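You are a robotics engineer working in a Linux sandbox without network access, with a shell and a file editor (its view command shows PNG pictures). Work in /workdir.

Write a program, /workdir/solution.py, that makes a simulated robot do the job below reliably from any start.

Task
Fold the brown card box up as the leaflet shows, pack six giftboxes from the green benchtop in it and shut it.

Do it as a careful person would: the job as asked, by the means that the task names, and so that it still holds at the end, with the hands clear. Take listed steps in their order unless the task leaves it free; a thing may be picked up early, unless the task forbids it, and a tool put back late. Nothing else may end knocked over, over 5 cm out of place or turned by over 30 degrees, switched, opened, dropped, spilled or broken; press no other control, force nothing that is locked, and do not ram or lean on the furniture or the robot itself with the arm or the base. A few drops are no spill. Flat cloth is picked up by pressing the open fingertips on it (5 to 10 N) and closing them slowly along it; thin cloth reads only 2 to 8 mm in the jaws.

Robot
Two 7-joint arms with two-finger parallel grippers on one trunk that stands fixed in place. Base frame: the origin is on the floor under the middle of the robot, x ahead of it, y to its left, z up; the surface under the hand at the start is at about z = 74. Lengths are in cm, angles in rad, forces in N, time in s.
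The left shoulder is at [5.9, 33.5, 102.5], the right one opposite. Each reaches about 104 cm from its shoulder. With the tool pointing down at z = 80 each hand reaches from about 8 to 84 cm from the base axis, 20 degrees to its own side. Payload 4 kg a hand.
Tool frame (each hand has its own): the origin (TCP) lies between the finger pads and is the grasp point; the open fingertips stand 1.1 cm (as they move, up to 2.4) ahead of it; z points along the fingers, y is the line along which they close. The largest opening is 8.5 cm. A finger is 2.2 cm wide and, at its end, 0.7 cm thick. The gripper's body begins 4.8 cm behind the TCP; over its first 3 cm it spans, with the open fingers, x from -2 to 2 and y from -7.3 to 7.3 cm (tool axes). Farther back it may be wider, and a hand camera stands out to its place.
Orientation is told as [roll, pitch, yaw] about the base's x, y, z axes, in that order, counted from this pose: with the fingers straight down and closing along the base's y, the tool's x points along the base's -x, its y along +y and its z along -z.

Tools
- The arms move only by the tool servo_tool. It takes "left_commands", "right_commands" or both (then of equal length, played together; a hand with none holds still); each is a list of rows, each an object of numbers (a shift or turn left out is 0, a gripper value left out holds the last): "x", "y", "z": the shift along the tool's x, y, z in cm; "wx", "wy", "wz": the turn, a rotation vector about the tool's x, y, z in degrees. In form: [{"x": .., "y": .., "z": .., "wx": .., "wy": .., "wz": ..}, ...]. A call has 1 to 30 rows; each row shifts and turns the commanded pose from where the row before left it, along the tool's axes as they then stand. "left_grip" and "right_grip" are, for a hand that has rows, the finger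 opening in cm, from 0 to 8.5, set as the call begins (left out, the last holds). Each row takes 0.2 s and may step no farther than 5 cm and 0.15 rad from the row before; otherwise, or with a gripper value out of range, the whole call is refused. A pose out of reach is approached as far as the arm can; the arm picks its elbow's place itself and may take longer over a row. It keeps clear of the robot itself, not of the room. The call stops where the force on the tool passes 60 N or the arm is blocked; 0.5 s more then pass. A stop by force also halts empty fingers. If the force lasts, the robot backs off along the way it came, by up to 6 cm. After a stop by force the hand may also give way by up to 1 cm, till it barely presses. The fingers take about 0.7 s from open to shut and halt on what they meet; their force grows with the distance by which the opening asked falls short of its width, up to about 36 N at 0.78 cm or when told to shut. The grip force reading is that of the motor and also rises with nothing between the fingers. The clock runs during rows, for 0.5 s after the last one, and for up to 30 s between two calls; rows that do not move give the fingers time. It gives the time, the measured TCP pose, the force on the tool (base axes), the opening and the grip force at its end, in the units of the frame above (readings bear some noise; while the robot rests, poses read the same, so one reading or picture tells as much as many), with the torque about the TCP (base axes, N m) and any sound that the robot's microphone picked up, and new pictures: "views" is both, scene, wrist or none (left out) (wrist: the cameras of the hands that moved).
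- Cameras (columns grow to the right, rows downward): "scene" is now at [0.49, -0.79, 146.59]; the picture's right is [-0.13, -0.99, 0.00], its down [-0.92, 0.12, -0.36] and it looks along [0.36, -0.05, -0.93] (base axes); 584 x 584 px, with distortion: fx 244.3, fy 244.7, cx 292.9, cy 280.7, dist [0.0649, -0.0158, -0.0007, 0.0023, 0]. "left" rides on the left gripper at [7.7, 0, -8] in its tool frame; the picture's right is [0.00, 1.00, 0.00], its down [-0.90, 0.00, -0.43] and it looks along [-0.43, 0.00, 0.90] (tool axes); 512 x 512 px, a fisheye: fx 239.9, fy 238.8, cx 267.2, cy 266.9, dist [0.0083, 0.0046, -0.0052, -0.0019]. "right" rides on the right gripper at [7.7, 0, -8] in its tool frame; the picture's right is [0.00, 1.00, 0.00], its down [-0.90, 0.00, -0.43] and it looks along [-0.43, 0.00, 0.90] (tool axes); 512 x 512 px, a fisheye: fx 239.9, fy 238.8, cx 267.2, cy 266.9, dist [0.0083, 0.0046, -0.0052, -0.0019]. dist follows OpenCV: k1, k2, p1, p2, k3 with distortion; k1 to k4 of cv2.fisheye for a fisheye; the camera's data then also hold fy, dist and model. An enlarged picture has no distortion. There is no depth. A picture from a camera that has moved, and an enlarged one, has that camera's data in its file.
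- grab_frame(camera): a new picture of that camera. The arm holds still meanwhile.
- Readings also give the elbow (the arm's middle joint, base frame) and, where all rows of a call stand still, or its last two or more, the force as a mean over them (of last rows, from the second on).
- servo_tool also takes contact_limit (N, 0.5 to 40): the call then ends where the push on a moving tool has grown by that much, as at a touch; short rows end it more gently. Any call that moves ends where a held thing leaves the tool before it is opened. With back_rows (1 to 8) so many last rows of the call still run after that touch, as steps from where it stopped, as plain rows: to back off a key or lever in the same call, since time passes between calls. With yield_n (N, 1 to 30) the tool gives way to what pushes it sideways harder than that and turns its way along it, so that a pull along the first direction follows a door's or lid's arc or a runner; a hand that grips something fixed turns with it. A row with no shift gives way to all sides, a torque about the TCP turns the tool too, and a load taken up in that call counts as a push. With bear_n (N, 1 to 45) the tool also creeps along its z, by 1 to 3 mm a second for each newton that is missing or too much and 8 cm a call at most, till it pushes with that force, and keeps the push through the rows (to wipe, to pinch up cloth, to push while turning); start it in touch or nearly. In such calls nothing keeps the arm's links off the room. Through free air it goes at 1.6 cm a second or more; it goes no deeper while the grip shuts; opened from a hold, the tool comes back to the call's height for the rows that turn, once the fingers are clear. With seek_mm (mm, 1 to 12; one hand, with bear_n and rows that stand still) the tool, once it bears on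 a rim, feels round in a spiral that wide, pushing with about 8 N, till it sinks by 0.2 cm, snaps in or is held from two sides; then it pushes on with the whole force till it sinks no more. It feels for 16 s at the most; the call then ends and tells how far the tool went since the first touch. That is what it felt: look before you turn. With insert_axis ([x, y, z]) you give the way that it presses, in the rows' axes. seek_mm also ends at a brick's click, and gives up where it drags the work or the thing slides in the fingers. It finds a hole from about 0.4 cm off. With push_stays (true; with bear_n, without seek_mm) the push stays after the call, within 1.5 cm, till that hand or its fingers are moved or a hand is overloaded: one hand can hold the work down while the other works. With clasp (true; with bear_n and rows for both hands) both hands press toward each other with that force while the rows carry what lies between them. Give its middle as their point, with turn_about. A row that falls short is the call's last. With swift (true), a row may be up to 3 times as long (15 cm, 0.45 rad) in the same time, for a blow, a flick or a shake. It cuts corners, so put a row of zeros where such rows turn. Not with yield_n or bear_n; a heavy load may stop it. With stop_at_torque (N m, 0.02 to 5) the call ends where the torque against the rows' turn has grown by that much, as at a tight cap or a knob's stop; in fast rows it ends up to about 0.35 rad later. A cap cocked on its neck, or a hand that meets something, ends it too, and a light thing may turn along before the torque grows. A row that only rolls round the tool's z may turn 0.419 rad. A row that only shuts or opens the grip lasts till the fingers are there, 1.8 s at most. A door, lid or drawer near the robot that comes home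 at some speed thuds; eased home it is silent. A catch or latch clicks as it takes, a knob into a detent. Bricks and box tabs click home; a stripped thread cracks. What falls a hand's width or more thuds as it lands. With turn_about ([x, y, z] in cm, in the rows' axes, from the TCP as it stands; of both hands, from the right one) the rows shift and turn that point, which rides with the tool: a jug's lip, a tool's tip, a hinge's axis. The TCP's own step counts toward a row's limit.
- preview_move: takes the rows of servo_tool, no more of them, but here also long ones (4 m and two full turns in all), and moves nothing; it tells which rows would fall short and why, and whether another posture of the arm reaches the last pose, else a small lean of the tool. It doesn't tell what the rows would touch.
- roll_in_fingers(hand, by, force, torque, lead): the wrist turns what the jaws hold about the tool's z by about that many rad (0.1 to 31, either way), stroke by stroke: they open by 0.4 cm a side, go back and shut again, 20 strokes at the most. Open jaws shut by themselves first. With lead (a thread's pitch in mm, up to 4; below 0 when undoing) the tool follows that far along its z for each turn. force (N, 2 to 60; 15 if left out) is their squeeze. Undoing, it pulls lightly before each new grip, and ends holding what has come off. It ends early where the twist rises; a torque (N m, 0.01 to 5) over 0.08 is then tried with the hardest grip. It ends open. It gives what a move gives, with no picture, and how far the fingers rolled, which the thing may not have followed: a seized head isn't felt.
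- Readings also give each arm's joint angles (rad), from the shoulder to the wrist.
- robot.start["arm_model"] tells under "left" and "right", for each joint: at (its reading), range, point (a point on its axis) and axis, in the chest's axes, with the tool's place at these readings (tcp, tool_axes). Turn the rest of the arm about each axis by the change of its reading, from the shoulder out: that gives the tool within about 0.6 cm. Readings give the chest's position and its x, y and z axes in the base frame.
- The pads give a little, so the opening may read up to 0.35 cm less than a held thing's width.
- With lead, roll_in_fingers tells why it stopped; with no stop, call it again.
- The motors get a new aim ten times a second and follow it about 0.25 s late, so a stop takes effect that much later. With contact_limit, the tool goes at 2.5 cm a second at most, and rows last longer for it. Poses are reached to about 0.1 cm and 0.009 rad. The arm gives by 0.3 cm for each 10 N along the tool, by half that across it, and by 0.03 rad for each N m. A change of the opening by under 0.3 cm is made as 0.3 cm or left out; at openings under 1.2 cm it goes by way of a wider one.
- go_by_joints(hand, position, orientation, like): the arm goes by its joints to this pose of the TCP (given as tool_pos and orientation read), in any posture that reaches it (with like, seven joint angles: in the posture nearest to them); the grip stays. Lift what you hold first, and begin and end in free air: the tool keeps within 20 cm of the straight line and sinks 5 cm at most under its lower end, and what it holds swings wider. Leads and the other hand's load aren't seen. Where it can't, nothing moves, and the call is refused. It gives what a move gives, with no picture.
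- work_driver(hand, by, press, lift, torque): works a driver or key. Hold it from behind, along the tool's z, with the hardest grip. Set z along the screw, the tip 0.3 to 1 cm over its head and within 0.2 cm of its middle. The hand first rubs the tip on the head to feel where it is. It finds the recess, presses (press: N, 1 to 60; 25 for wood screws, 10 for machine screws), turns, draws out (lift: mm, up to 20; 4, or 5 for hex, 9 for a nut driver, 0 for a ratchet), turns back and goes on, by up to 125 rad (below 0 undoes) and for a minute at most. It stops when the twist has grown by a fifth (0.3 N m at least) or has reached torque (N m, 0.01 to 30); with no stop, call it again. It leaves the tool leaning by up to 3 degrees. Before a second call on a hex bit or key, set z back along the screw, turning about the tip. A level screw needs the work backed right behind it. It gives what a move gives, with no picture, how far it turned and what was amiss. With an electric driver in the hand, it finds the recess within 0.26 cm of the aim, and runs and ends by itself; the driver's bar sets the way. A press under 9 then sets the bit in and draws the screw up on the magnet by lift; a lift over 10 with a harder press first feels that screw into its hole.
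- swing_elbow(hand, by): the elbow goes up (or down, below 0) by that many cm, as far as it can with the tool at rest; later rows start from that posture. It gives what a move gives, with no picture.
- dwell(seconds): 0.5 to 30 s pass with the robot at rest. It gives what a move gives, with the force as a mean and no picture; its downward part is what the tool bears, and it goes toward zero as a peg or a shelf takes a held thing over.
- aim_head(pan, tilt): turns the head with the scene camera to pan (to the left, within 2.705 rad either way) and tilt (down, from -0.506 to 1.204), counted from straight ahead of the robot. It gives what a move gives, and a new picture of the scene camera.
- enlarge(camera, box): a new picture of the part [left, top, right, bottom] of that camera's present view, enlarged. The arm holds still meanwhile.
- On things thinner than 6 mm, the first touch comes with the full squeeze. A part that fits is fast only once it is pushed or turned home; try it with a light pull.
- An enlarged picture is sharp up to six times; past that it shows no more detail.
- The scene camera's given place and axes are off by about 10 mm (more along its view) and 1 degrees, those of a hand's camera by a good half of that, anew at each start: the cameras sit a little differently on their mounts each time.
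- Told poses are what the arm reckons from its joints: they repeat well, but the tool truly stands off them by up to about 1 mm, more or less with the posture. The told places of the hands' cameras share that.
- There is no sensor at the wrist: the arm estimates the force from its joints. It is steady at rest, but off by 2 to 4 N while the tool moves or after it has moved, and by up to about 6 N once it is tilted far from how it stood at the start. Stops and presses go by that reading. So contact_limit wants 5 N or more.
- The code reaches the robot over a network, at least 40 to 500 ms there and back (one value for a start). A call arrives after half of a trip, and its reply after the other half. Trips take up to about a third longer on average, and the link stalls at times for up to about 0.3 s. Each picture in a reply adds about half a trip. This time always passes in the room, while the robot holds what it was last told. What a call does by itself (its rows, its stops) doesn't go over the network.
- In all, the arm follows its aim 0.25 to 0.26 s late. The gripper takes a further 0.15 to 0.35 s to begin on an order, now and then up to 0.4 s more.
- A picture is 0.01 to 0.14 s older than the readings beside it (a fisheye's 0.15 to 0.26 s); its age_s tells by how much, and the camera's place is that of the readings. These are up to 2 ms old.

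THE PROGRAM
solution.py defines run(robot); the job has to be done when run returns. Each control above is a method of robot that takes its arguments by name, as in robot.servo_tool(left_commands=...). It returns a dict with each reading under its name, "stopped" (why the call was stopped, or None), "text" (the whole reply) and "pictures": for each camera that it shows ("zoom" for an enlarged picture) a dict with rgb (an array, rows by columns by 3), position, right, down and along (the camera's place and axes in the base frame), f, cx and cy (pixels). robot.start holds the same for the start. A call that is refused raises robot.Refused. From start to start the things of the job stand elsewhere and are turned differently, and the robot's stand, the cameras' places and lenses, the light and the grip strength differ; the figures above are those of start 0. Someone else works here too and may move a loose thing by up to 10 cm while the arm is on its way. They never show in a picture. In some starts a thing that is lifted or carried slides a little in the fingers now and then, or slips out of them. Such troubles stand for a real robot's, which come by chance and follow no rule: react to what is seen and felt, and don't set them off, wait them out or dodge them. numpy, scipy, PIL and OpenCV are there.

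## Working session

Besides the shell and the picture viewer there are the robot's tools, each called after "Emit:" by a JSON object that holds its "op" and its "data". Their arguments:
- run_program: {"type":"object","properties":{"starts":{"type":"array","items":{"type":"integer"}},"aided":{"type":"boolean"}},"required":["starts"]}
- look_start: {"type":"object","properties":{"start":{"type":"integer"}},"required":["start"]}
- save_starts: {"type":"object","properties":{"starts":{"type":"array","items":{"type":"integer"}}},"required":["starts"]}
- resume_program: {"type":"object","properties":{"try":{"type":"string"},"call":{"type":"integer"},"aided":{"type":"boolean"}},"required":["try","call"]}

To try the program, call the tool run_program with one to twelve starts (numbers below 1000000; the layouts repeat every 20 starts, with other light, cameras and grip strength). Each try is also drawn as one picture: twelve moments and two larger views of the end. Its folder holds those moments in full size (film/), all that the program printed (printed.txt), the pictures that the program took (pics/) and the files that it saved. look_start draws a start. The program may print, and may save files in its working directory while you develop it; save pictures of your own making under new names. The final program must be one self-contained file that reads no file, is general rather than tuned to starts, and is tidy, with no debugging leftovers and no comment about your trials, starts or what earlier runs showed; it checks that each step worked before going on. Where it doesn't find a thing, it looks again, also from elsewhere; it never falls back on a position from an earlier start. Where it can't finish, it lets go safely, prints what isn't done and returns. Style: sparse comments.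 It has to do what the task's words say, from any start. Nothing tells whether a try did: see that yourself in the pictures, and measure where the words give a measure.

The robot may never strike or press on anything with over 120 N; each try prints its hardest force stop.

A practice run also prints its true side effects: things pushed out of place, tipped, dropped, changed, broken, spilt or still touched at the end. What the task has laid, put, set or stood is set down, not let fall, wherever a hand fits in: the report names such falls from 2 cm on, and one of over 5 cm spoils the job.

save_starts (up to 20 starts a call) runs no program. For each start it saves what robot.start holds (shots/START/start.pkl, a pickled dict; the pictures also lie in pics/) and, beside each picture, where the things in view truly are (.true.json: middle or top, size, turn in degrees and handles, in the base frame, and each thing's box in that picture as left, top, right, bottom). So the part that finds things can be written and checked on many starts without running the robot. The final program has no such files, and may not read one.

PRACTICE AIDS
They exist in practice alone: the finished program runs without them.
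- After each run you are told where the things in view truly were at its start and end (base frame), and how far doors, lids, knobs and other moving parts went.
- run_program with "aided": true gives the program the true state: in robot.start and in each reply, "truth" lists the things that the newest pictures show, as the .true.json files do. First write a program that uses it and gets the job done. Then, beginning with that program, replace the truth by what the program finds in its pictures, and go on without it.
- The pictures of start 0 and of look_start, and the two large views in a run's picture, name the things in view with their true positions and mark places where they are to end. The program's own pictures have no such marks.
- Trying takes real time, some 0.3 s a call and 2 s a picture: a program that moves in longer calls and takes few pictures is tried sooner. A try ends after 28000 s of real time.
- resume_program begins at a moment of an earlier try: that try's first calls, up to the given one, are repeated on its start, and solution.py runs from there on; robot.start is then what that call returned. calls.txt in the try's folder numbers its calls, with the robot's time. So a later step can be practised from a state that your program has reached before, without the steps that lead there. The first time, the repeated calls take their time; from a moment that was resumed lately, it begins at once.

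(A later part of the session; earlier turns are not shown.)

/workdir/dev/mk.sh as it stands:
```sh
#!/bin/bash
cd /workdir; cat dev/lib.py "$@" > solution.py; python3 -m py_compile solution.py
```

View /workdir/pics/sheet.png

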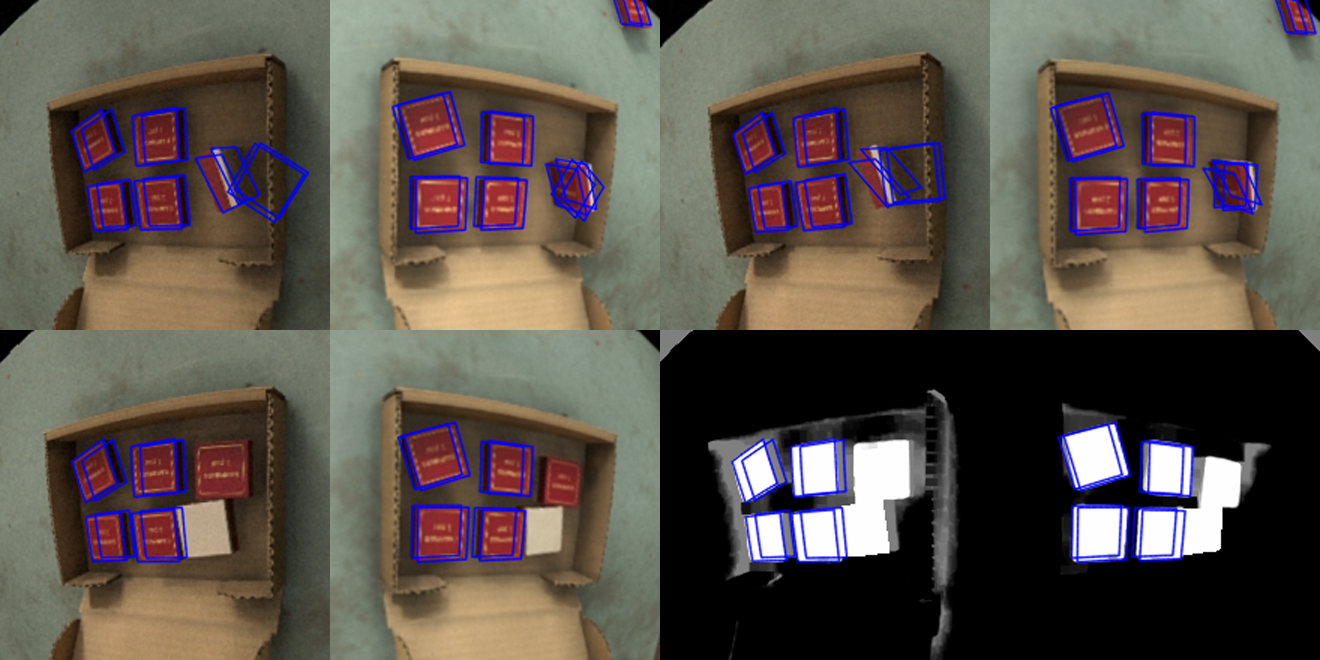

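```bash
cd /workdir; wc -l src/*.py; cat src/mk.sh
```

```text
  223 src/a_base.py
  378 src/b_eyes.py
  661 src/c_job.py
  127 src/dbg.py
    7 src/res.py
    3 src/x_curl.py
   14 src/x_drop.py
   24 src/x_exp.py
   17 src/x_lift.py
   21 src/x_peek.py
    3 src/x_res.py
 1478 total
#!/bin/bash
cd /workdir/src; cat a_base.py b_eyes.py c_job.py "$@" > ../solution.py; python3 -m py_compile ../solution.py
```

```bash
cd /workdir; cat src/a_base.py
```

```text
"""Fold a roll-end mailer box, pack six giftboxes in it and shut it.

Poses are fingertip poses in the box's frame: u toward the lid, v to the left, z up from the bench (cm, degrees).
A hand, and the side of the box next to it, is named by its sign: +1 left, -1 right.
"""
from contextlib import suppress
from functools import partial

import cv2
import numpy as np
from scipy import ndimage
from scipy.spatial.transform import Rotation

X, Y, Z = np.eye(3)
DOWN = np.diag([-1.0, 1.0, -1.0])
NAME = {1: 'left', -1: 'right'}
BOTH = (1, -1)
POSTURE = [-0.2, 0.45, -0.65, 1.45, 0.3, 1.35, 2.6]  # the elbow out, and the wrist free to turn the hand inward
ramp = np.interp


class Blocked(Exception):
    """A move was stopped, fell short or missed; the step can be tried again."""


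class GiveUp(Exception):
    """A step could not be done."""


def vec(*a):
    return np.array(a, float)


def cs(deg):
    return np.cos(np.radians(deg)), np.sin(np.radians(deg))


def rot(axis, deg):
    return cv2.Rodrigues(np.asarray(axis, float) * np.radians(deg))[0]


def rotvec(R):
    return Rotation.from_matrix(R).as_rotvec()


def aim(fwd=0, side=0, yaw=0):
    """Tool pointing down, its body leaning toward the robot by fwd and to the left by side."""
    return rot(X, -side) @ rot(Y, -fwd) @ rot(Z, yaw) @ DOWN


def padded(path, count):
    return path + path[-1:] * (count - len(path))


def tip_length(opening):
    return np.sqrt(5.75 ** 2 - (opening / 2 - 0.57) ** 2) - 3.3


def stand_off(normal, R):
    """How far the shut fingertips, with the ledge behind them, reach toward a face with this normal."""
    x, y, z = normal @ R
    return 1.1 * abs(x) + max(0.6 * abs(y), 1.3 * abs(y) + 0.7 * z)


def hand_room(tip, R, opening, points):
    """Room between points and the fingers, their links, the wrist and the camera; below 0 where they meet."""
    local = (points - tip) @ R
    local[:, 1] = np.abs(local[:, 1])
    parts = (((-1.1, -1, -4.3), (1.1, opening / 2 + 1.3, 0)), ((-2.2, -9, -10), (2.2, 6.3, -4.3)),
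             ((-4.7, -9, -30), (4.7, 4.7, -10)), ((0, -9, -14), (10.5, 3.5, -7.5)))
    return min(np.maximum(low - local, local - high).max(1).min() for low, high in parts)


class Arms:
    """Turns fingertip paths in the box's frame into servo rows."""

    def __init__(self, robot):
        self.robot, self.reply = robot, robot.start
        self.command = {h: self.tool(h) for h in BOTH}
        self.grip = {h: float(np.clip(self.width(h), 0, 8.5)) for h in BOTH}
        self.shoulder = {h: vec(*robot.start['chest position']) + robot.start['arm_model'][NAME[h]]['point'][1]
                         for h in BOTH}
        self.origin, self.axes, self.heard = vec(0, 0, 0), np.eye(3), ''

    def tool(self, h):
        turn = Rotation.from_euler('xyz', self.reply[NAME[h] + '_orientation']).as_matrix()
        return vec(*self.reply[NAME[h] + '_tool_pos']), turn @ DOWN

    def resync(self, hands):
        self.command.update({h: self.tool(h) for h in hands})

    def width(self, h):
        return self.reply[NAME[h] + '_width']

    def force(self, h):
        return vec(*self.reply[NAME[h] + '_force']) @ self.axes

    def to_base(self, tip, R, opening=0):
        R = self.axes @ R
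        return self.origin + self.axes @ np.asarray(tip, float) - R[:, 2] * tip_length(opening), R

    def from_base(self, p, R, opening=0):
        return (p + R[:, 2] * tip_length(opening) - self.origin) @ self.axes, self.axes.T @ R

    def pose(self, h, commanded=False):
        return self.from_base(*(self.command[h] if commanded else self.tool(h)), self.grip[h])

    def margin(self, h, tip, R):
        """Room, in cm, that a pose leaves to the arm's reach, its wrist's bend and the mast."""
        p, R = self.to_base(tip, R)
        wrist = p - 31 * R[:, 2] - self.shoulder[h]
        far = np.linalg.norm(wrist)
        out = wrist / far
        up = Z - out * out[2]
        up /= np.linalg.norm(up)
        along = np.clip((42.1 ** 2 - 31.4 ** 2 + far ** 2) / (2 * far), -42, 42)
        elbows = [along * out + np.sqrt(42.1 ** 2 - along ** 2) * rot(out, a) @ up for a in (-28, 0, 28)]
        bend = min(np.arccos(np.clip((wrist - e) @ R[:, 2] / 31.4, -1, 1)) for e in elbows)
        mast = min(np.hypot(*(p - 31 * R[:, 2])[:2]), np.hypot(*(p - 15 * R[:, 2])[:2]) - 3)
        return min(far - 24.3, 72.5 - far, (2.04 - bend) * 25, mast - 10)

    def rank(self, options, paths):
        """The options whose paths leave enough room, then the others by the room that they leave."""
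        return sorted(options, key=lambda option: -min(
            4, *(self.margin(h, *pose) for h, path in paths(*option).items() for pose in path)))

    def in_reach(self, paths):
        count = max(map(len, paths.values()))
        poses = {h: [self.to_base(*pose) for pose in padded(path, count)] for h, path in paths.items()}
        try:
            return 'fall short' not in self.robot.preview_move(**self.commands(poses))['text']
        except self.robot.Refused:
            return False

    def choose(self, options, paths):
        options = self.rank(options, paths)
        return next((option for option in options[:10] if self.in_reach(paths(*option))), options[0])

    def commands(self, poses):
        call = {}
        for h, path in poses.items():
            changes = [np.r_[(q - p) @ R, np.degrees(rotvec(R.T @ Q))] for (p, R), (q, Q) in zip([self.command[h]] + path, path)]
            call[NAME[h] + '_commands'] = [dict(zip(('x', 'y', 'z', 'wx', 'wy', 'wz'), c.tolist())) for c in changes]
        return call

    def rows(self, h, path, step):
        poses, (p, R) = [], self.command[h]
        for tip, turn in path:
            q, Q = self.to_base(tip, turn, self.grip[h])
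            w = rotvec(R.T @ Q)
            n = int(np.ceil(max(np.linalg.norm(q - p) / step, np.linalg.norm(w) / 0.14, 0.5)))
            poses += [(p + (q - p) * k / n, R @ rot(w, np.degrees(k / n))) for k in range(1, n + 1)]
            p, R = q, Q
        return poses

    def play(self, paths, grip=None, step=4.0, carrying=False, **limits):
        if grip is not None:
            self.grip.update({h: float(grip) for h in paths})
        poses = {h: self.rows(h, path, step) for h, path in paths.items()}
        count, first = max(map(len, poses.values())), 0
        poses = {h: padded(p, count) for h, p in poses.items()}
        while first < count:
            part = {h: p[first:first + 30] for h, p in poses.items()}
            grips = {NAME[h] + '_grip': float(grip) for h in part if grip is not None and first == 0}
            self.reply = self.robot.servo_tool(**self.commands(part), **grips, **limits)
            self.command.update({h: p[-1] for h, p in part.items()})
            self.heard += str(self.reply.get('heard', ''))
            if 'left the tool' in (self.reply['stopped'] or '') and not carrying:
                # Card sliding out from between the fingers is no reason to stop, nor to ease the other hand's press.
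                gaps = sum(np.linalg.norm([q - self.tool(h)[0] for q, _ in part[h]], axis=1) for h in part)
                rest = {h: [self.from_base(*pose, self.grip[h]) for pose in poses[h][first + int(gaps.argmin()):]]
                        if h in poses else [self.pose(h, True)] for h in BOTH}
                self.resync(BOTH)
                return self.play(rest, None, step, **limits)
            self.check(poses)
            first += 30

    def check(self, hands):
        def short(h):
            (p, R), (q, Q) = self.command[h], self.tool(h)
            return (np.linalg.norm(p - q) > 0.8 + 0.1 * np.linalg.norm(self.force(h))
                    or np.linalg.norm(rotvec(R.T @ Q)) > 0.12)

        if self.reply['stopped'] or any(map(short, hands)):
            self.resync(BOTH if self.reply['stopped'] else hands)
            raise Blocked(self.reply['stopped'] or 'a hand fell short')

    def move(self, h, path, grip=None, step=4.0, **options):
        self.play({h: path}, grip, step, **options)

    def wait(self, seconds):
        self.reply = self.robot.dwell(seconds=seconds)

    def untwist(self, h):
        """A wrist that is flipped or wound up drives the elbow inward; change the posture, well above the bench."""
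        if min(self.reply[NAME[h] + '_joint angles'][5:]) < 0:
            high = self.shoulder[h] + vec(32, -8 * h, 3)
            tip, R = self.from_base(high, aim(0, 0, 30 * h), self.grip[h])
            self.move(h, [self.lifted(h, tip[2] - 8), (tip, R)])
            with suppress(self.robot.Refused):
                self.reply = self.robot.go_by_joints(hand=NAME[h], position=high.tolist(),
                                                     orientation=[0, 0, np.radians(30 * h)], like=POSTURE)
            self.check([h])

    def lifted(self, h, z):
        tip, R = self.pose(h, True)
        return vec(tip[0], tip[1], max(z, tip[2])), R

    def press(self, h, spot, R, newtons, sideways=0.04):
        """Set the shut fingertips on a spot and press, without dragging it."""
        tip = vec(*spot) + Z * stand_off(Z, R)
        self.move(h, [(tip + 4 * Z, R)] + [(tip + 0.7 * Z, R)] * 2, grip=0, step=2.5)
        zero = self.force(h)
        tip = tip - 0.55 * Z
        for last in (False, False, True):
            self.move(h, [(tip, R)] * 2, step=0.3)
            felt = self.force(h) - zero
            if not last:
                gain = sideways * np.clip(newtons / max(felt[2], 5), 1, 2.5)
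                tip = tip + vec(gain * felt[0], gain * felt[1], -0.036 * (newtons - felt[2]))
        if felt[2] < 0.5 * newtons:
            raise Blocked('found nothing to press on')
        return self.pose(h)[0][2] - stand_off(Z, R)
```

```bash
cd /workdir; cat src/b_eyes.py
```

```text
CARD, HALF = 0.25, 0.125
BASE_U, BASE_V, EAR_U, WING_V = 7.15, 10.15, 6.85, 9.7
WALL, RIM, LID = 3.91, 4.075, 13.28
GIFTS, GIFT, GIFT_HEIGHT = 6, 4.2, 1.6
BENCH = 74.0  # roughly; it is measured before the work begins
CARD_TINT = vec(0.26, 0.205)  # log(R/G) and log(G/B) of the card, less those of the bench


def mirrored(*corners):
    return corners + tuple((u, -v) for u, v in corners[::-1])


def slab(corners, low, high):
    """Points round the lower and the upper face of a flat piece, anticlockwise."""
    corners = vec(*corners)
    if cv2.contourArea(corners.astype(np.float32), True) < 0:
        corners = corners[::-1]
    ring = np.vstack([np.linspace(a, b, int(np.linalg.norm(b - a) / 0.6) + 1, endpoint=False)
                      for a, b in zip(corners, np.roll(corners, -1, 0))])
    return np.stack([np.c_[ring, np.full(len(ring), z)] for z in (low, high)])


def blank_panels():
    """Each panel's parent, a point on its crease, the way it lies from there, and its outline."""
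    yield 'tilt', None, X * BASE_U, -X, mirrored((-BASE_U, BASE_V), (BASE_U, BASE_V))
    yield 'front wall', 'tilt', X * -BASE_U, -X, mirrored((-11.1, BASE_V), (-BASE_U, BASE_V))
    yield 'wall top', 'front wall', X * -11.1, -X, mirrored((-11.75, 9.9), (-11.1, 9.9))
    yield 'inner wall', 'wall top', X * -11.75, -X, mirrored(
        (-15.55, 3.7), (-15.85, 4.1), (-15.85, 7), (-15.55, 7.4), (-15.55, 9.57), (-11.75, 9.85))
    yield 'back wall', 'tilt', X * BASE_U, X, mirrored((BASE_U, BASE_V), (11.06, BASE_V))
    yield 'lid', 'back wall', X * 11.06, X, mirrored((11.06, WING_V), (24.34, WING_V))
    yield 'lid flap', 'lid', X * 24.34, X, mirrored((24.34, 9.25), (27.4, 8.03))
    for h in BOTH:
        side, flip = NAME[h] + ' side', vec(1, h)
        yield side, 'tilt', Y * h * BASE_V, Y * h, flip * [(-EAR_U, BASE_V), (EAR_U, BASE_V), (EAR_U, 14.05), (-EAR_U, 14.05)]
        for end, name, tip in ((-1, ' front ear', 11.9), (1, ' back ear', 11.42)):
            yield NAME[h] + name, side, X * end * EAR_U, X * end, vec(end, h) * [
                (EAR_U, 10.45), (tip, 10.45), (tip, 12.9), (tip - 1.9, 13.85), (EAR_U, 13.85)]
        yield NAME[h] + ' lid wing', 'lid', Y * h * WING_V, Y * h, flip * [
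            (11.55, WING_V), (23.5, WING_V), (22.6, 12.8), (15.1, 12.8), (13.15, 11.85), (12.05, 10.85)]


PANELS = {name: (parent, crease + HALF * Z, np.cross(way, Z), slab(outline, 0, CARD))
          for name, parent, crease, way, outline in blank_panels()}
GIFT_SLAB = slab(mirrored((-GIFT / 2, GIFT / 2), (GIFT / 2, GIFT / 2)), 0.3, GIFT_HEIGHT)
TUMBLES = (40, 0), (65, 0), (90, 0), (0, GIFT_HEIGHT)  # a giftbox's pitch, and the height of what it lies on
NEAR_TRAY = slab(mirrored((-9, 23), (10, 23)), 0, RIM)
STOPS = {'tilt': 90, 'front wall': 96, 'back wall': 96, 'lid': 102}
POSE = {'x': 2, 'y': 2, 'yaw': 5}
MOUNT = {h: {(h, i): 0.5 if i < 3 else 0.7 for i in range(6)} for h in BOTH}


def panel_frames(box):
    frames = {None: (rot(Z, box['yaw']), position(box))}
    for name, (parent, crease, axis, _) in PANELS.items():
        (R, t), turn = frames[parent], rot(axis, box[name])
        frames[name] = R @ turn, t + R @ (crease - turn @ crease)
    return frames


def box_slabs(box):
    frames = panel_frames(box)
    return [panel[3] @ frames[name][0].T + frames[name][1] for name, panel in PANELS.items()]


def gift_slabs(gift):
    R = rot(Z, gift['yaw']) @ rot(Y, gift['pitch'])
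    return [(GIFT_SLAB - Z * GIFT_HEIGHT / 2) @ R.T + position(gift) + Z * GIFT_HEIGHT / 2]


def sample(image, pixels):
    return ndimage.map_coordinates(image, [pixels[..., 1], pixels[..., 0]], order=1)


class Shot:
    """A hand camera's picture, with each pixel's vote (-1 to 1) for being card and for being giftbox."""

    def __init__(self, hand, picture, opening):
        self.hand, self.picture = hand, picture
        self.axes = np.column_stack([picture[k] for k in ('right', 'down', 'along')])
        rgb = cv2.GaussianBlur(picture['rgb'].astype(np.float32), (0, 0), 0.7)
        self.light = np.log(rgb + 4)
        tint = self.light[..., :2] - self.light[..., 1:]
        lit = tint[rgb.max(2) > 70]
        counts = ndimage.gaussian_filter(np.histogram2d(*lit.T, 100, [(-0.3, 0.7)] * 2)[0], 1.5)
        a, b = np.round(CARD_TINT * 100).astype(int)
        both = counts[:38, :60] * (np.sqrt(counts[a:a + 38, b:b + 60]) + 0.01)
        tint -= np.argwhere(both == both.max())[0] / 100 - 0.295
        seen = np.clip((rgb.max(2) - 38) / 20, 0, 1)
        self.gift = seen * np.clip((tint[..., 0] - tint[..., 1] - 0.5) / 0.2, -1, 1)
        bright = self.light[..., 0] - np.median(self.light[np.abs(tint).max(2) < 0.04, 0])
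        self.cream = np.min([tint[..., 0] - 0.07, 0.11 - tint[..., 1], 0.3 * (bright - 0.2)], 0) / 0.03
        warm = np.clip(3 * (tint @ vec(1, 2) / (CARD_TINT @ vec(1, 2)) - 0.5), -1, 1)
        self.card = seen * warm * np.clip((0.4 - tint[..., 0] + tint[..., 1]) / 0.15, 0, 1)
        rows, columns = np.indices(seen.shape)
        top = ramp(np.abs(columns - picture['cx']) / picture['f'], [0.18, 0.4, 0.95] + opening * vec(0.067, 0.06, 0.02),
                   [0.05, 0.27, 0.5])
        gripper = (rows - picture['cy']) / picture['f'] > top
        self.card[gripper] = np.maximum(self.card[gripper], 0)

    def count_undersides(self, box):
        """Let patches of cream that lie wholly near the tray vote for giftbox, too."""
        R, t = panel_frames(box)[None]
        patches = ndimage.label(ndimage.binary_opening(self.cream > 0, np.ones((2, 2))))[0]
        elsewhere = np.r_[0, patches[self.silhouette([NEAR_TRAY @ R.T + t], box) == 0]]
        both = np.where(np.isin(patches, elsewhere), self.gift, 1)
        self.gift = ndimage.grey_closing(both, 5)

    def project(self, points, state):
        p, mount = self.picture, [state[key] for key in MOUNT[self.hand]]
        ray = (points - p['position'] - self.axes @ mount[:3]) @ self.axes @ rot(mount[3:], 1)
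        off = np.hypot(ray[..., 0], ray[..., 1]) + 1e-9
        angle = np.minimum(np.arctan2(off, ray[..., 2]), 1.45)
        angle = angle * np.polyval([*p['dist'][::-1], 1], angle ** 2)
        return ray[..., :2] * (angle / off)[..., None] * (p['f'], p['fy']) + (p['cx'], p['cy'])

    def silhouette(self, slabs, state):
        mask = np.zeros(self.card.shape, np.uint8)
        for low, high in (self.project(s, state) for s in slabs):
            for share in np.linspace(0, 1, min(int(np.abs(high - low).max()) // 2 + 2, 12)):
                cv2.fillPoly(mask, [np.round(16 * (low + share * (high - low))).astype(np.int32)], 1, shift=4)
        return mask

    def edges(self, slabs, state, layer, reach):
        """The slabs' outline points, their normals, and how far off along these the picture has its edge."""
        mask, rings = self.silhouette(slabs, state), [self.project(s, state) for s in slabs]
        start, end = np.hstack(rings), np.hstack([np.roll(ring, -1, 1) for ring in rings])
        middle, normal = (start + end) / 2, (end - start)[0] @ [[0, -1], [1, 0]]
        length = np.linalg.norm(normal, axis=1)
        normal /= length[:, None] + 1e-9
        centre, thick = middle.mean(0), np.abs(((middle[1] - middle[0]) * normal).sum(1))[:, None] / 2 + 2.5
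        ahead, behind = (sample(mask, centre + way * thick * normal) for way in (1, -1))
        normal *= np.where(ahead > 0, -1, 1)[:, None]
        index = np.flatnonzero((ahead * behind == 0) & (length > 1.5))
        face, normal = (((middle[1] - middle[0]) * normal).sum(1) > 0)[index].astype(int), normal[index]
        middle = middle[face, index]
        steps = np.arange(-reach - 3, reach + 3.1, 0.5)
        votes = sample(getattr(self, layer), middle[:, None] + steps[:, None] * normal[:, None])
        runs = ndimage.uniform_filter1d(votes, 5, axis=1)
        inside, outside = runs[:, 2:-10], runs[:, 10:-2]
        best = (inside - outside - 0.3 * np.abs(steps[6:-6]) / reach).argmax(1)
        rows = np.arange(len(best))
        window = votes[rows[:, None], best[:, None] + np.arange(13)]
        offset = steps[best + 6] + window.sum(1) / 4 - (window[:, :2].mean(1) + window[:, -2:].mean(1)) * 13 / 8
        clear = (inside[rows, best] > 0.5) & (outside[rows, best] < -0.5)
        return (face[clear], index[clear]), normal[clear], offset[clear]


def fit(shots, state, model, spread, layer='card', reaches=(14, 7, 4, 3)):
    """Adjust the keys of spread, each by about its value there, till the model's outline lies on the pictures' edges."""
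    state, keys, scale = dict(state), list(spread), vec(*spread.values())
    moved = np.zeros(len(keys))

    def middles(state):
        return np.hstack([(s + np.roll(s, -1, 1)) / 2 for s in model(state)])

    for reach in np.repeat(reaches, 2):
        found = [shot.edges(model(state), state, layer, reach) for shot in shots]
        trials = [state] + [{**state, key: state[key] + 0.01} for key in keys]
        depth = np.array([np.concatenate([(shot.project(points[which], trial) * normal).sum(1)
                                          for shot, (which, normal, _) in zip(shots, found)])
                          for trial, points in zip(trials, map(middles, trials))])
        slopes, offset = (depth[1:] - depth[0]).T * scale / 0.01, np.concatenate([f[2] for f in found])
        step = np.zeros(len(keys))
        for _ in range(4):
            weighted = slopes.T * 0.3 / (1 + ((offset - slopes @ step) / (0.3 * reach)) ** 2)
            step = np.linalg.solve(weighted @ slopes + np.eye(len(keys)), weighted @ offset - moved)
        moved += step
        state.update({key: state[key] + change for key, change in zip(keys, step * scale)})
    return state


def overlap(shots, state, model, layer='card'):
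    """The votes within the model's outline: their sum, and their share of all that are cast there."""
    votes = np.concatenate([getattr(shot, layer)[shot.silhouette(model(state), state) > 0] for shot in shots])
    return votes.sum(), votes.sum() / (np.abs(votes).sum() + 200)


def search(shots, box, far, turns):
    """Rough poses, best first, that put the panels on card and their surroundings off it."""
    here = {**box, 'x': 0, 'y': 0, 'yaw': 0}
    on = np.vstack([(s[1, ::5] - s[1].mean(0)) * 0.75 + s[1].mean(0) for s in box_slabs(here)])
    ring = np.vstack([slab(mirrored((-7 - d, 10 + d), (27 + d, 10 + d)), box['z'], 0)[0, ::5] for d in (2, 5.5, 10)])
    shifts = np.stack(np.meshgrid(*[np.arange(-far, far + 0.1, 1.5)] * 2, [0]), -1).reshape(-1, 1, 3) + (box['x'], box['y'], 0)
    scores = np.zeros((len(turns), len(shifts)))
    for shot in shots:
        covered = cv2.dilate(shot.silhouette(box_slabs(box), box), np.ones((9, 9)))
        off = ring[sample(covered, shot.project(ring @ rot(Z, box['yaw']).T + (box['x'], box['y'], 0), box)) == 0]
        for row, turn in zip(scores, turns):
            for points, sign in ((on, 1), (off, -1)):
                votes = sample(shot.card, shot.project(points @ rot(Z, box['yaw'] + turn).T + shifts, box))
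                row += sign * votes.sum(1) / max(len(points), 1)
    best = np.argsort(-scores.max(1))[:3]
    return [{**box, 'yaw': box['yaw'] + turns[k], **dict(zip('xy', shifts[scores[k].argmax(), 0]))} for k in best]


def settle(shots, box, free):
    """The box that best explains the pictures, near a guess; the angles named in free may be far from it."""
    box = fit(shots, box, box_slabs, POSE, reaches=(14, 7))
    for name in free:
        guess = box[name]
        box[name] = max(np.r_[guess, 0:STOPS.get(name, 150) + 1:6], key=lambda angle: (
            overlap(shots, {**box, name: angle}, box_slabs)[0] - 2 * abs(angle - guess)))
    loose = {name: 2 for name in PANELS if box[name] and name not in free}
    fitted = fit(shots, box, box_slabs, {**POSE, **loose, **dict.fromkeys(free, 10)}, reaches=(10, 5, 3))
    return {**fitted, **{name: box[name] for name in loose}}


def best_of(shots, boxes):
    """The first of the boxes that explains the pictures about as well as any."""
    scores = vec(*[overlap(shots, box, box_slabs)[0] for box in boxes])
    return boxes[np.flatnonzero(scores >= scores.max() - 30)[0]]


def locate(shots, box, free, far, turns):
    return best_of(shots, [settle(shots, guess, free) for guess in [box] + search(shots, box, far, turns)])


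def ear_angle(shots, box, name):
    """Inside the box an ear has no outline against the bench, but its cut edge shows as a dark line."""
    end, h = np.sign(PANELS[name][3][0, 0, :2])
    tip = np.abs(PANELS[name][3][0, :, 0]).max()
    u = np.linspace(EAR_U + 0.8, tip - 0.2, 30)
    edge = np.c_[end * u, h * ramp(u, [tip - 1.9, tip], [13.85, 12.9]), np.full(30, HALF)]
    dark = [cv2.morphologyEx(shot.light[..., 0], cv2.MORPH_BLACKHAT, np.ones((9, 9))) for shot in shots]
    R, t = panel_frames(box)['tilt']
    slot = slab([(-6.8, 3.5 * h), (-6.8, 7.7 * h), (-6, 7.7 * h), (-6, 3.5 * h)], 0, CARD) @ R.T + t
    dark = [image * (1 - shot.silhouette([slot], box)) for shot, image in zip(shots, dark)]

    def darkness(angle):
        R, t = panel_frames({**box, name: angle})[name]
        return sum(np.sqrt(sample(image, shot.project(edge @ R.T + t, box))).mean() for shot, image in zip(shots, dark))

    return max(range(-40, 151, 2), key=darkness)


def fit_gift(shots, box, gift, others=(), **spread):
    """A giftbox's pose near a guess, and how well (0 to 1) the pictures bear it out."""
    beside = [s for other in others for s in gift_slabs(other)]
    state = fit(shots, {**box, **gift}, lambda g: gift_slabs(g) + beside, {'x': 1, 'y': 1, 'yaw': 10, **spread}, 'gift',
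                (8, 4, 3))
    filled = overlap(shots, state, gift_slabs, 'gift')[1]
    offsets = np.concatenate([shot.edges(gift_slabs(state), state, 'gift', 4)[2] for shot in shots])
    return {key: state[key] for key in gift}, filled, (np.abs(offsets) < 1.5).sum() / len(shots) / GIFT_SLAB.shape[1]


def tumbled(shots, box, flat, others):
    """A giftbox that has slipped may lean, stand on edge or lie on another; the way that best explains the pictures."""
    shifts = np.stack(np.meshgrid(*[np.arange(-3, 3.1, 0.3)] * 2, [0]), -1).reshape(-1, 1, 1, 3)
    beside, ways = [s for other in others for s in gift_slabs(other)], [flat]
    for pitch, under in TUMBLES:
        c, s = cs(pitch)
        z = flat['z'] + under + (GIFT * s + GIFT_HEIGHT * (c - 1)) / 2
        guesses = [{**flat, 'z': z, 'pitch': pitch, 'yaw': yaw} for yaw in range(0, 360, 15)]
        rims = np.array([gift_slabs(guess)[0].reshape(-1, 3) for guess in guesses])
        tops = (0.85 * rims + 0.15 * rims.mean(1, keepdims=True))[:, np.argsort(-rims[0, :, 2], kind='stable')[:30:2]]
        votes = sum(sample(shot.gift, shot.project(tops + shifts, box)).mean(2) for shot in shots)
        shift, k = np.unravel_index(ndimage.uniform_filter1d(votes, 2, 1, mode='wrap').argmax(), votes.shape)
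        ways.append({**guesses[k], **dict(zip('xy', shifts[shift, 0, 0, :2] + (flat['x'], flat['y'])))})

    def score(slabs):
        # Faces in the shade or behind a wall vote wrongly against a giftbox.
        return sum(np.maximum(shot.gift, -0.3)[shot.silhouette(slabs, box) > 0].sum() for shot in shots)

    scores = vec(*[score(gift_slabs(way) + beside) for way in ways]) - score(beside)
    return ways[scores.argmax()] if scores[0] < 0.85 * scores.max() > 100 else flat


def spot_gifts(shots, box, slipped, cell=0.3, far=42):
    """The giftboxes round the box and in it."""
    steps = np.arange(-far, far, cell)
    grid = np.stack(np.meshgrid(steps + box['x'], steps + box['y'], box['z'] + GIFT_HEIGHT, indexing='ij'), -1)[:, :, 0]
    votes, weights = 0, 1e-12
    for shot in shots:
        vote, ray = sample(shot.gift, shot.project(grid, box)), shot.picture['position'] - grid
        walled_off = in_tray(box, grid) != in_tray(box, grid + ray * (RIM - GIFT_HEIGHT) / ray[..., 2:])
        weight = np.abs(vote) * ~(walled_off & (vote < 0)) / np.linalg.norm(ray, axis=2) ** 4
        votes, weights = votes + vote * weight, weights + weight
    votes = np.maximum(votes / weights, 0).astype(np.float32)
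    patch = np.stack(np.meshgrid(*[np.arange(-12, 13) * cell] * 2, indexing='ij'), -1)
    scores = []
    for yaw in range(0, 90, 10):
        out = np.abs(patch @ rot(Z, yaw)[:2, :2]).max(2) - GIFT / 2
        inside, ring = out < 0, (out > 0) & (out < 0.7)
        scores.append(cv2.filter2D(votes, -1, inside / inside.sum() - 0.5 * ring / ring.sum()))
    yaws, scores, guesses = 10.0 * np.argmax(scores, 0), np.max(scores, 0), []
    scores[in_tray(box, grid, 7)] += 0.15 * slipped
    while scores.max() > 0.35 and len(guesses) < 14:
        at = np.unravel_index(scores.argmax(), scores.shape)
        packed = in_tray(box, grid[at])
        guesses.append({'x': grid[at][0], 'y': grid[at][1], 'z': box['z'] + CARD * packed, 'yaw': yaws[at], 'pitch': 0})
        scores[np.linalg.norm(grid - grid[at], axis=2) < 3.8] = 0
    gifts = []
    for k, guess in enumerate(guesses):
        others = gifts + guesses[k + 1:]
        shot = max(shots, key=lambda s: overlap([s], {**box, **guess}, gift_slabs, 'gift')[0])
        flat, filled, rim = fit_gift([shot], box, guess, others)
        gift = tumbled(shots, box, flat, others) if slipped and in_tray(box, position(flat), 7) else flat
        if gift is not flat or filled > 0.35 and rim > 0.3:
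            gifts.append(gift)
    return gifts


def position(thing):
    return vec(thing['x'], thing['y'], thing['z'])


def in_tray(box, points, margin=0):
    return (np.abs((points - position(box)) @ rot(Z, box['yaw']))[..., :2] < vec(BASE_U, BASE_V) + margin).all(-1)


def apart(a, b, per_degree=0.0):
    return np.hypot(a['x'] - b['x'], a['y'] - b['y']) + per_degree * abs(a['yaw'] - b['yaw'])


class Eyes:
    """Keeps track of the box's pose and crease angles, of the cameras' mounts and of the giftboxes."""

    def __init__(self, robot, arms):
        self.robot, self.arms, self.gifts, self.slipped = robot, arms, [], False
        self.shots = [self.shot(h, robot.start) for h in BOTH]
        self.box = dict.fromkeys(['yaw', *PANELS, *MOUNT[1], *MOUNT[-1]], 0.0)
        x, y, _ = np.mean([arms.tool(h)[0] for h in BOTH], 0)
        self.box.update(x=x, y=y, z=BENCH)

    def shot(self, h, reply):
        shot = Shot(h, reply['pictures'][NAME[h]], self.arms.width(h))
        if self.slipped:
            shot.count_undersides(self.box)
        return shot

    def grab(self):
        self.shots = [self.shot(h, self.robot.grab_frame(camera=NAME[h])) for h in BOTH]
        return self.shots

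    def explain(self, guess, free, wide):
        if wide:
            return locate(self.shots, guess, free, 27, range(-48, 49, 6))
        box = settle(self.shots, guess, free)
        if apart(box, guess, 0.2) > 1 or overlap(self.shots, box, box_slabs)[1] < 0.88:
            return locate(self.shots, guess, free, 12, range(-30, 31, 5))
        return box

    def track(self, free=(), wide=False, sprung=()):
        """Find the box in the last pictures, and measure the angles named in free; tells whether it was found.

        sprung lists the angles that the box may have instead, if the last fold has not held.
        """
        ears = [name for name in free if name.endswith('ear')]
        guesses = [self.box] + [{**self.box, **angles} for angles in sprung]
        box = best_of(self.shots, [self.explain(guess, [n for n in free if n not in ears], wide) for guess in guesses])
        if overlap(self.shots, box, box_slabs)[1] < 0.55:
            return False
        for name in ears:
            box[name] = ear_angle([s for s in self.shots if name.startswith(NAME[s.hand])], box, name)
        self.box.update(box)
        return True

    def calibrate(self, shots, **spread):
        """Fit the cameras' mounts to several views of the flat blank; tells whether all the views agree."""
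        box = fit(shots, self.box, box_slabs, {**POSE, **MOUNT[1], **MOUNT[-1], **spread})
        agreed = all(overlap([shot], box, box_slabs)[1] > 0.85 for shot in shots)
        if agreed:
            self.box.update(box)
        return agreed

    def find_gifts(self, shots):
        """Those seen now, and those seen before whose places may be hidden."""
        seen = spot_gifts(shots, self.box, self.slipped)
        hidden = [g for g in self.gifts if all(apart(g, s) > 3 for s in seen)]
        hidden.sort(key=lambda g: -overlap(shots, {**self.box, **g}, gift_slabs, 'gift')[1])
        self.gifts = seen + hidden[:max(GIFTS - len(seen), 0)]
        return seen

    def forget(self, gift):
        self.gifts = [g for g in self.gifts if apart(g, gift) > 2]
```

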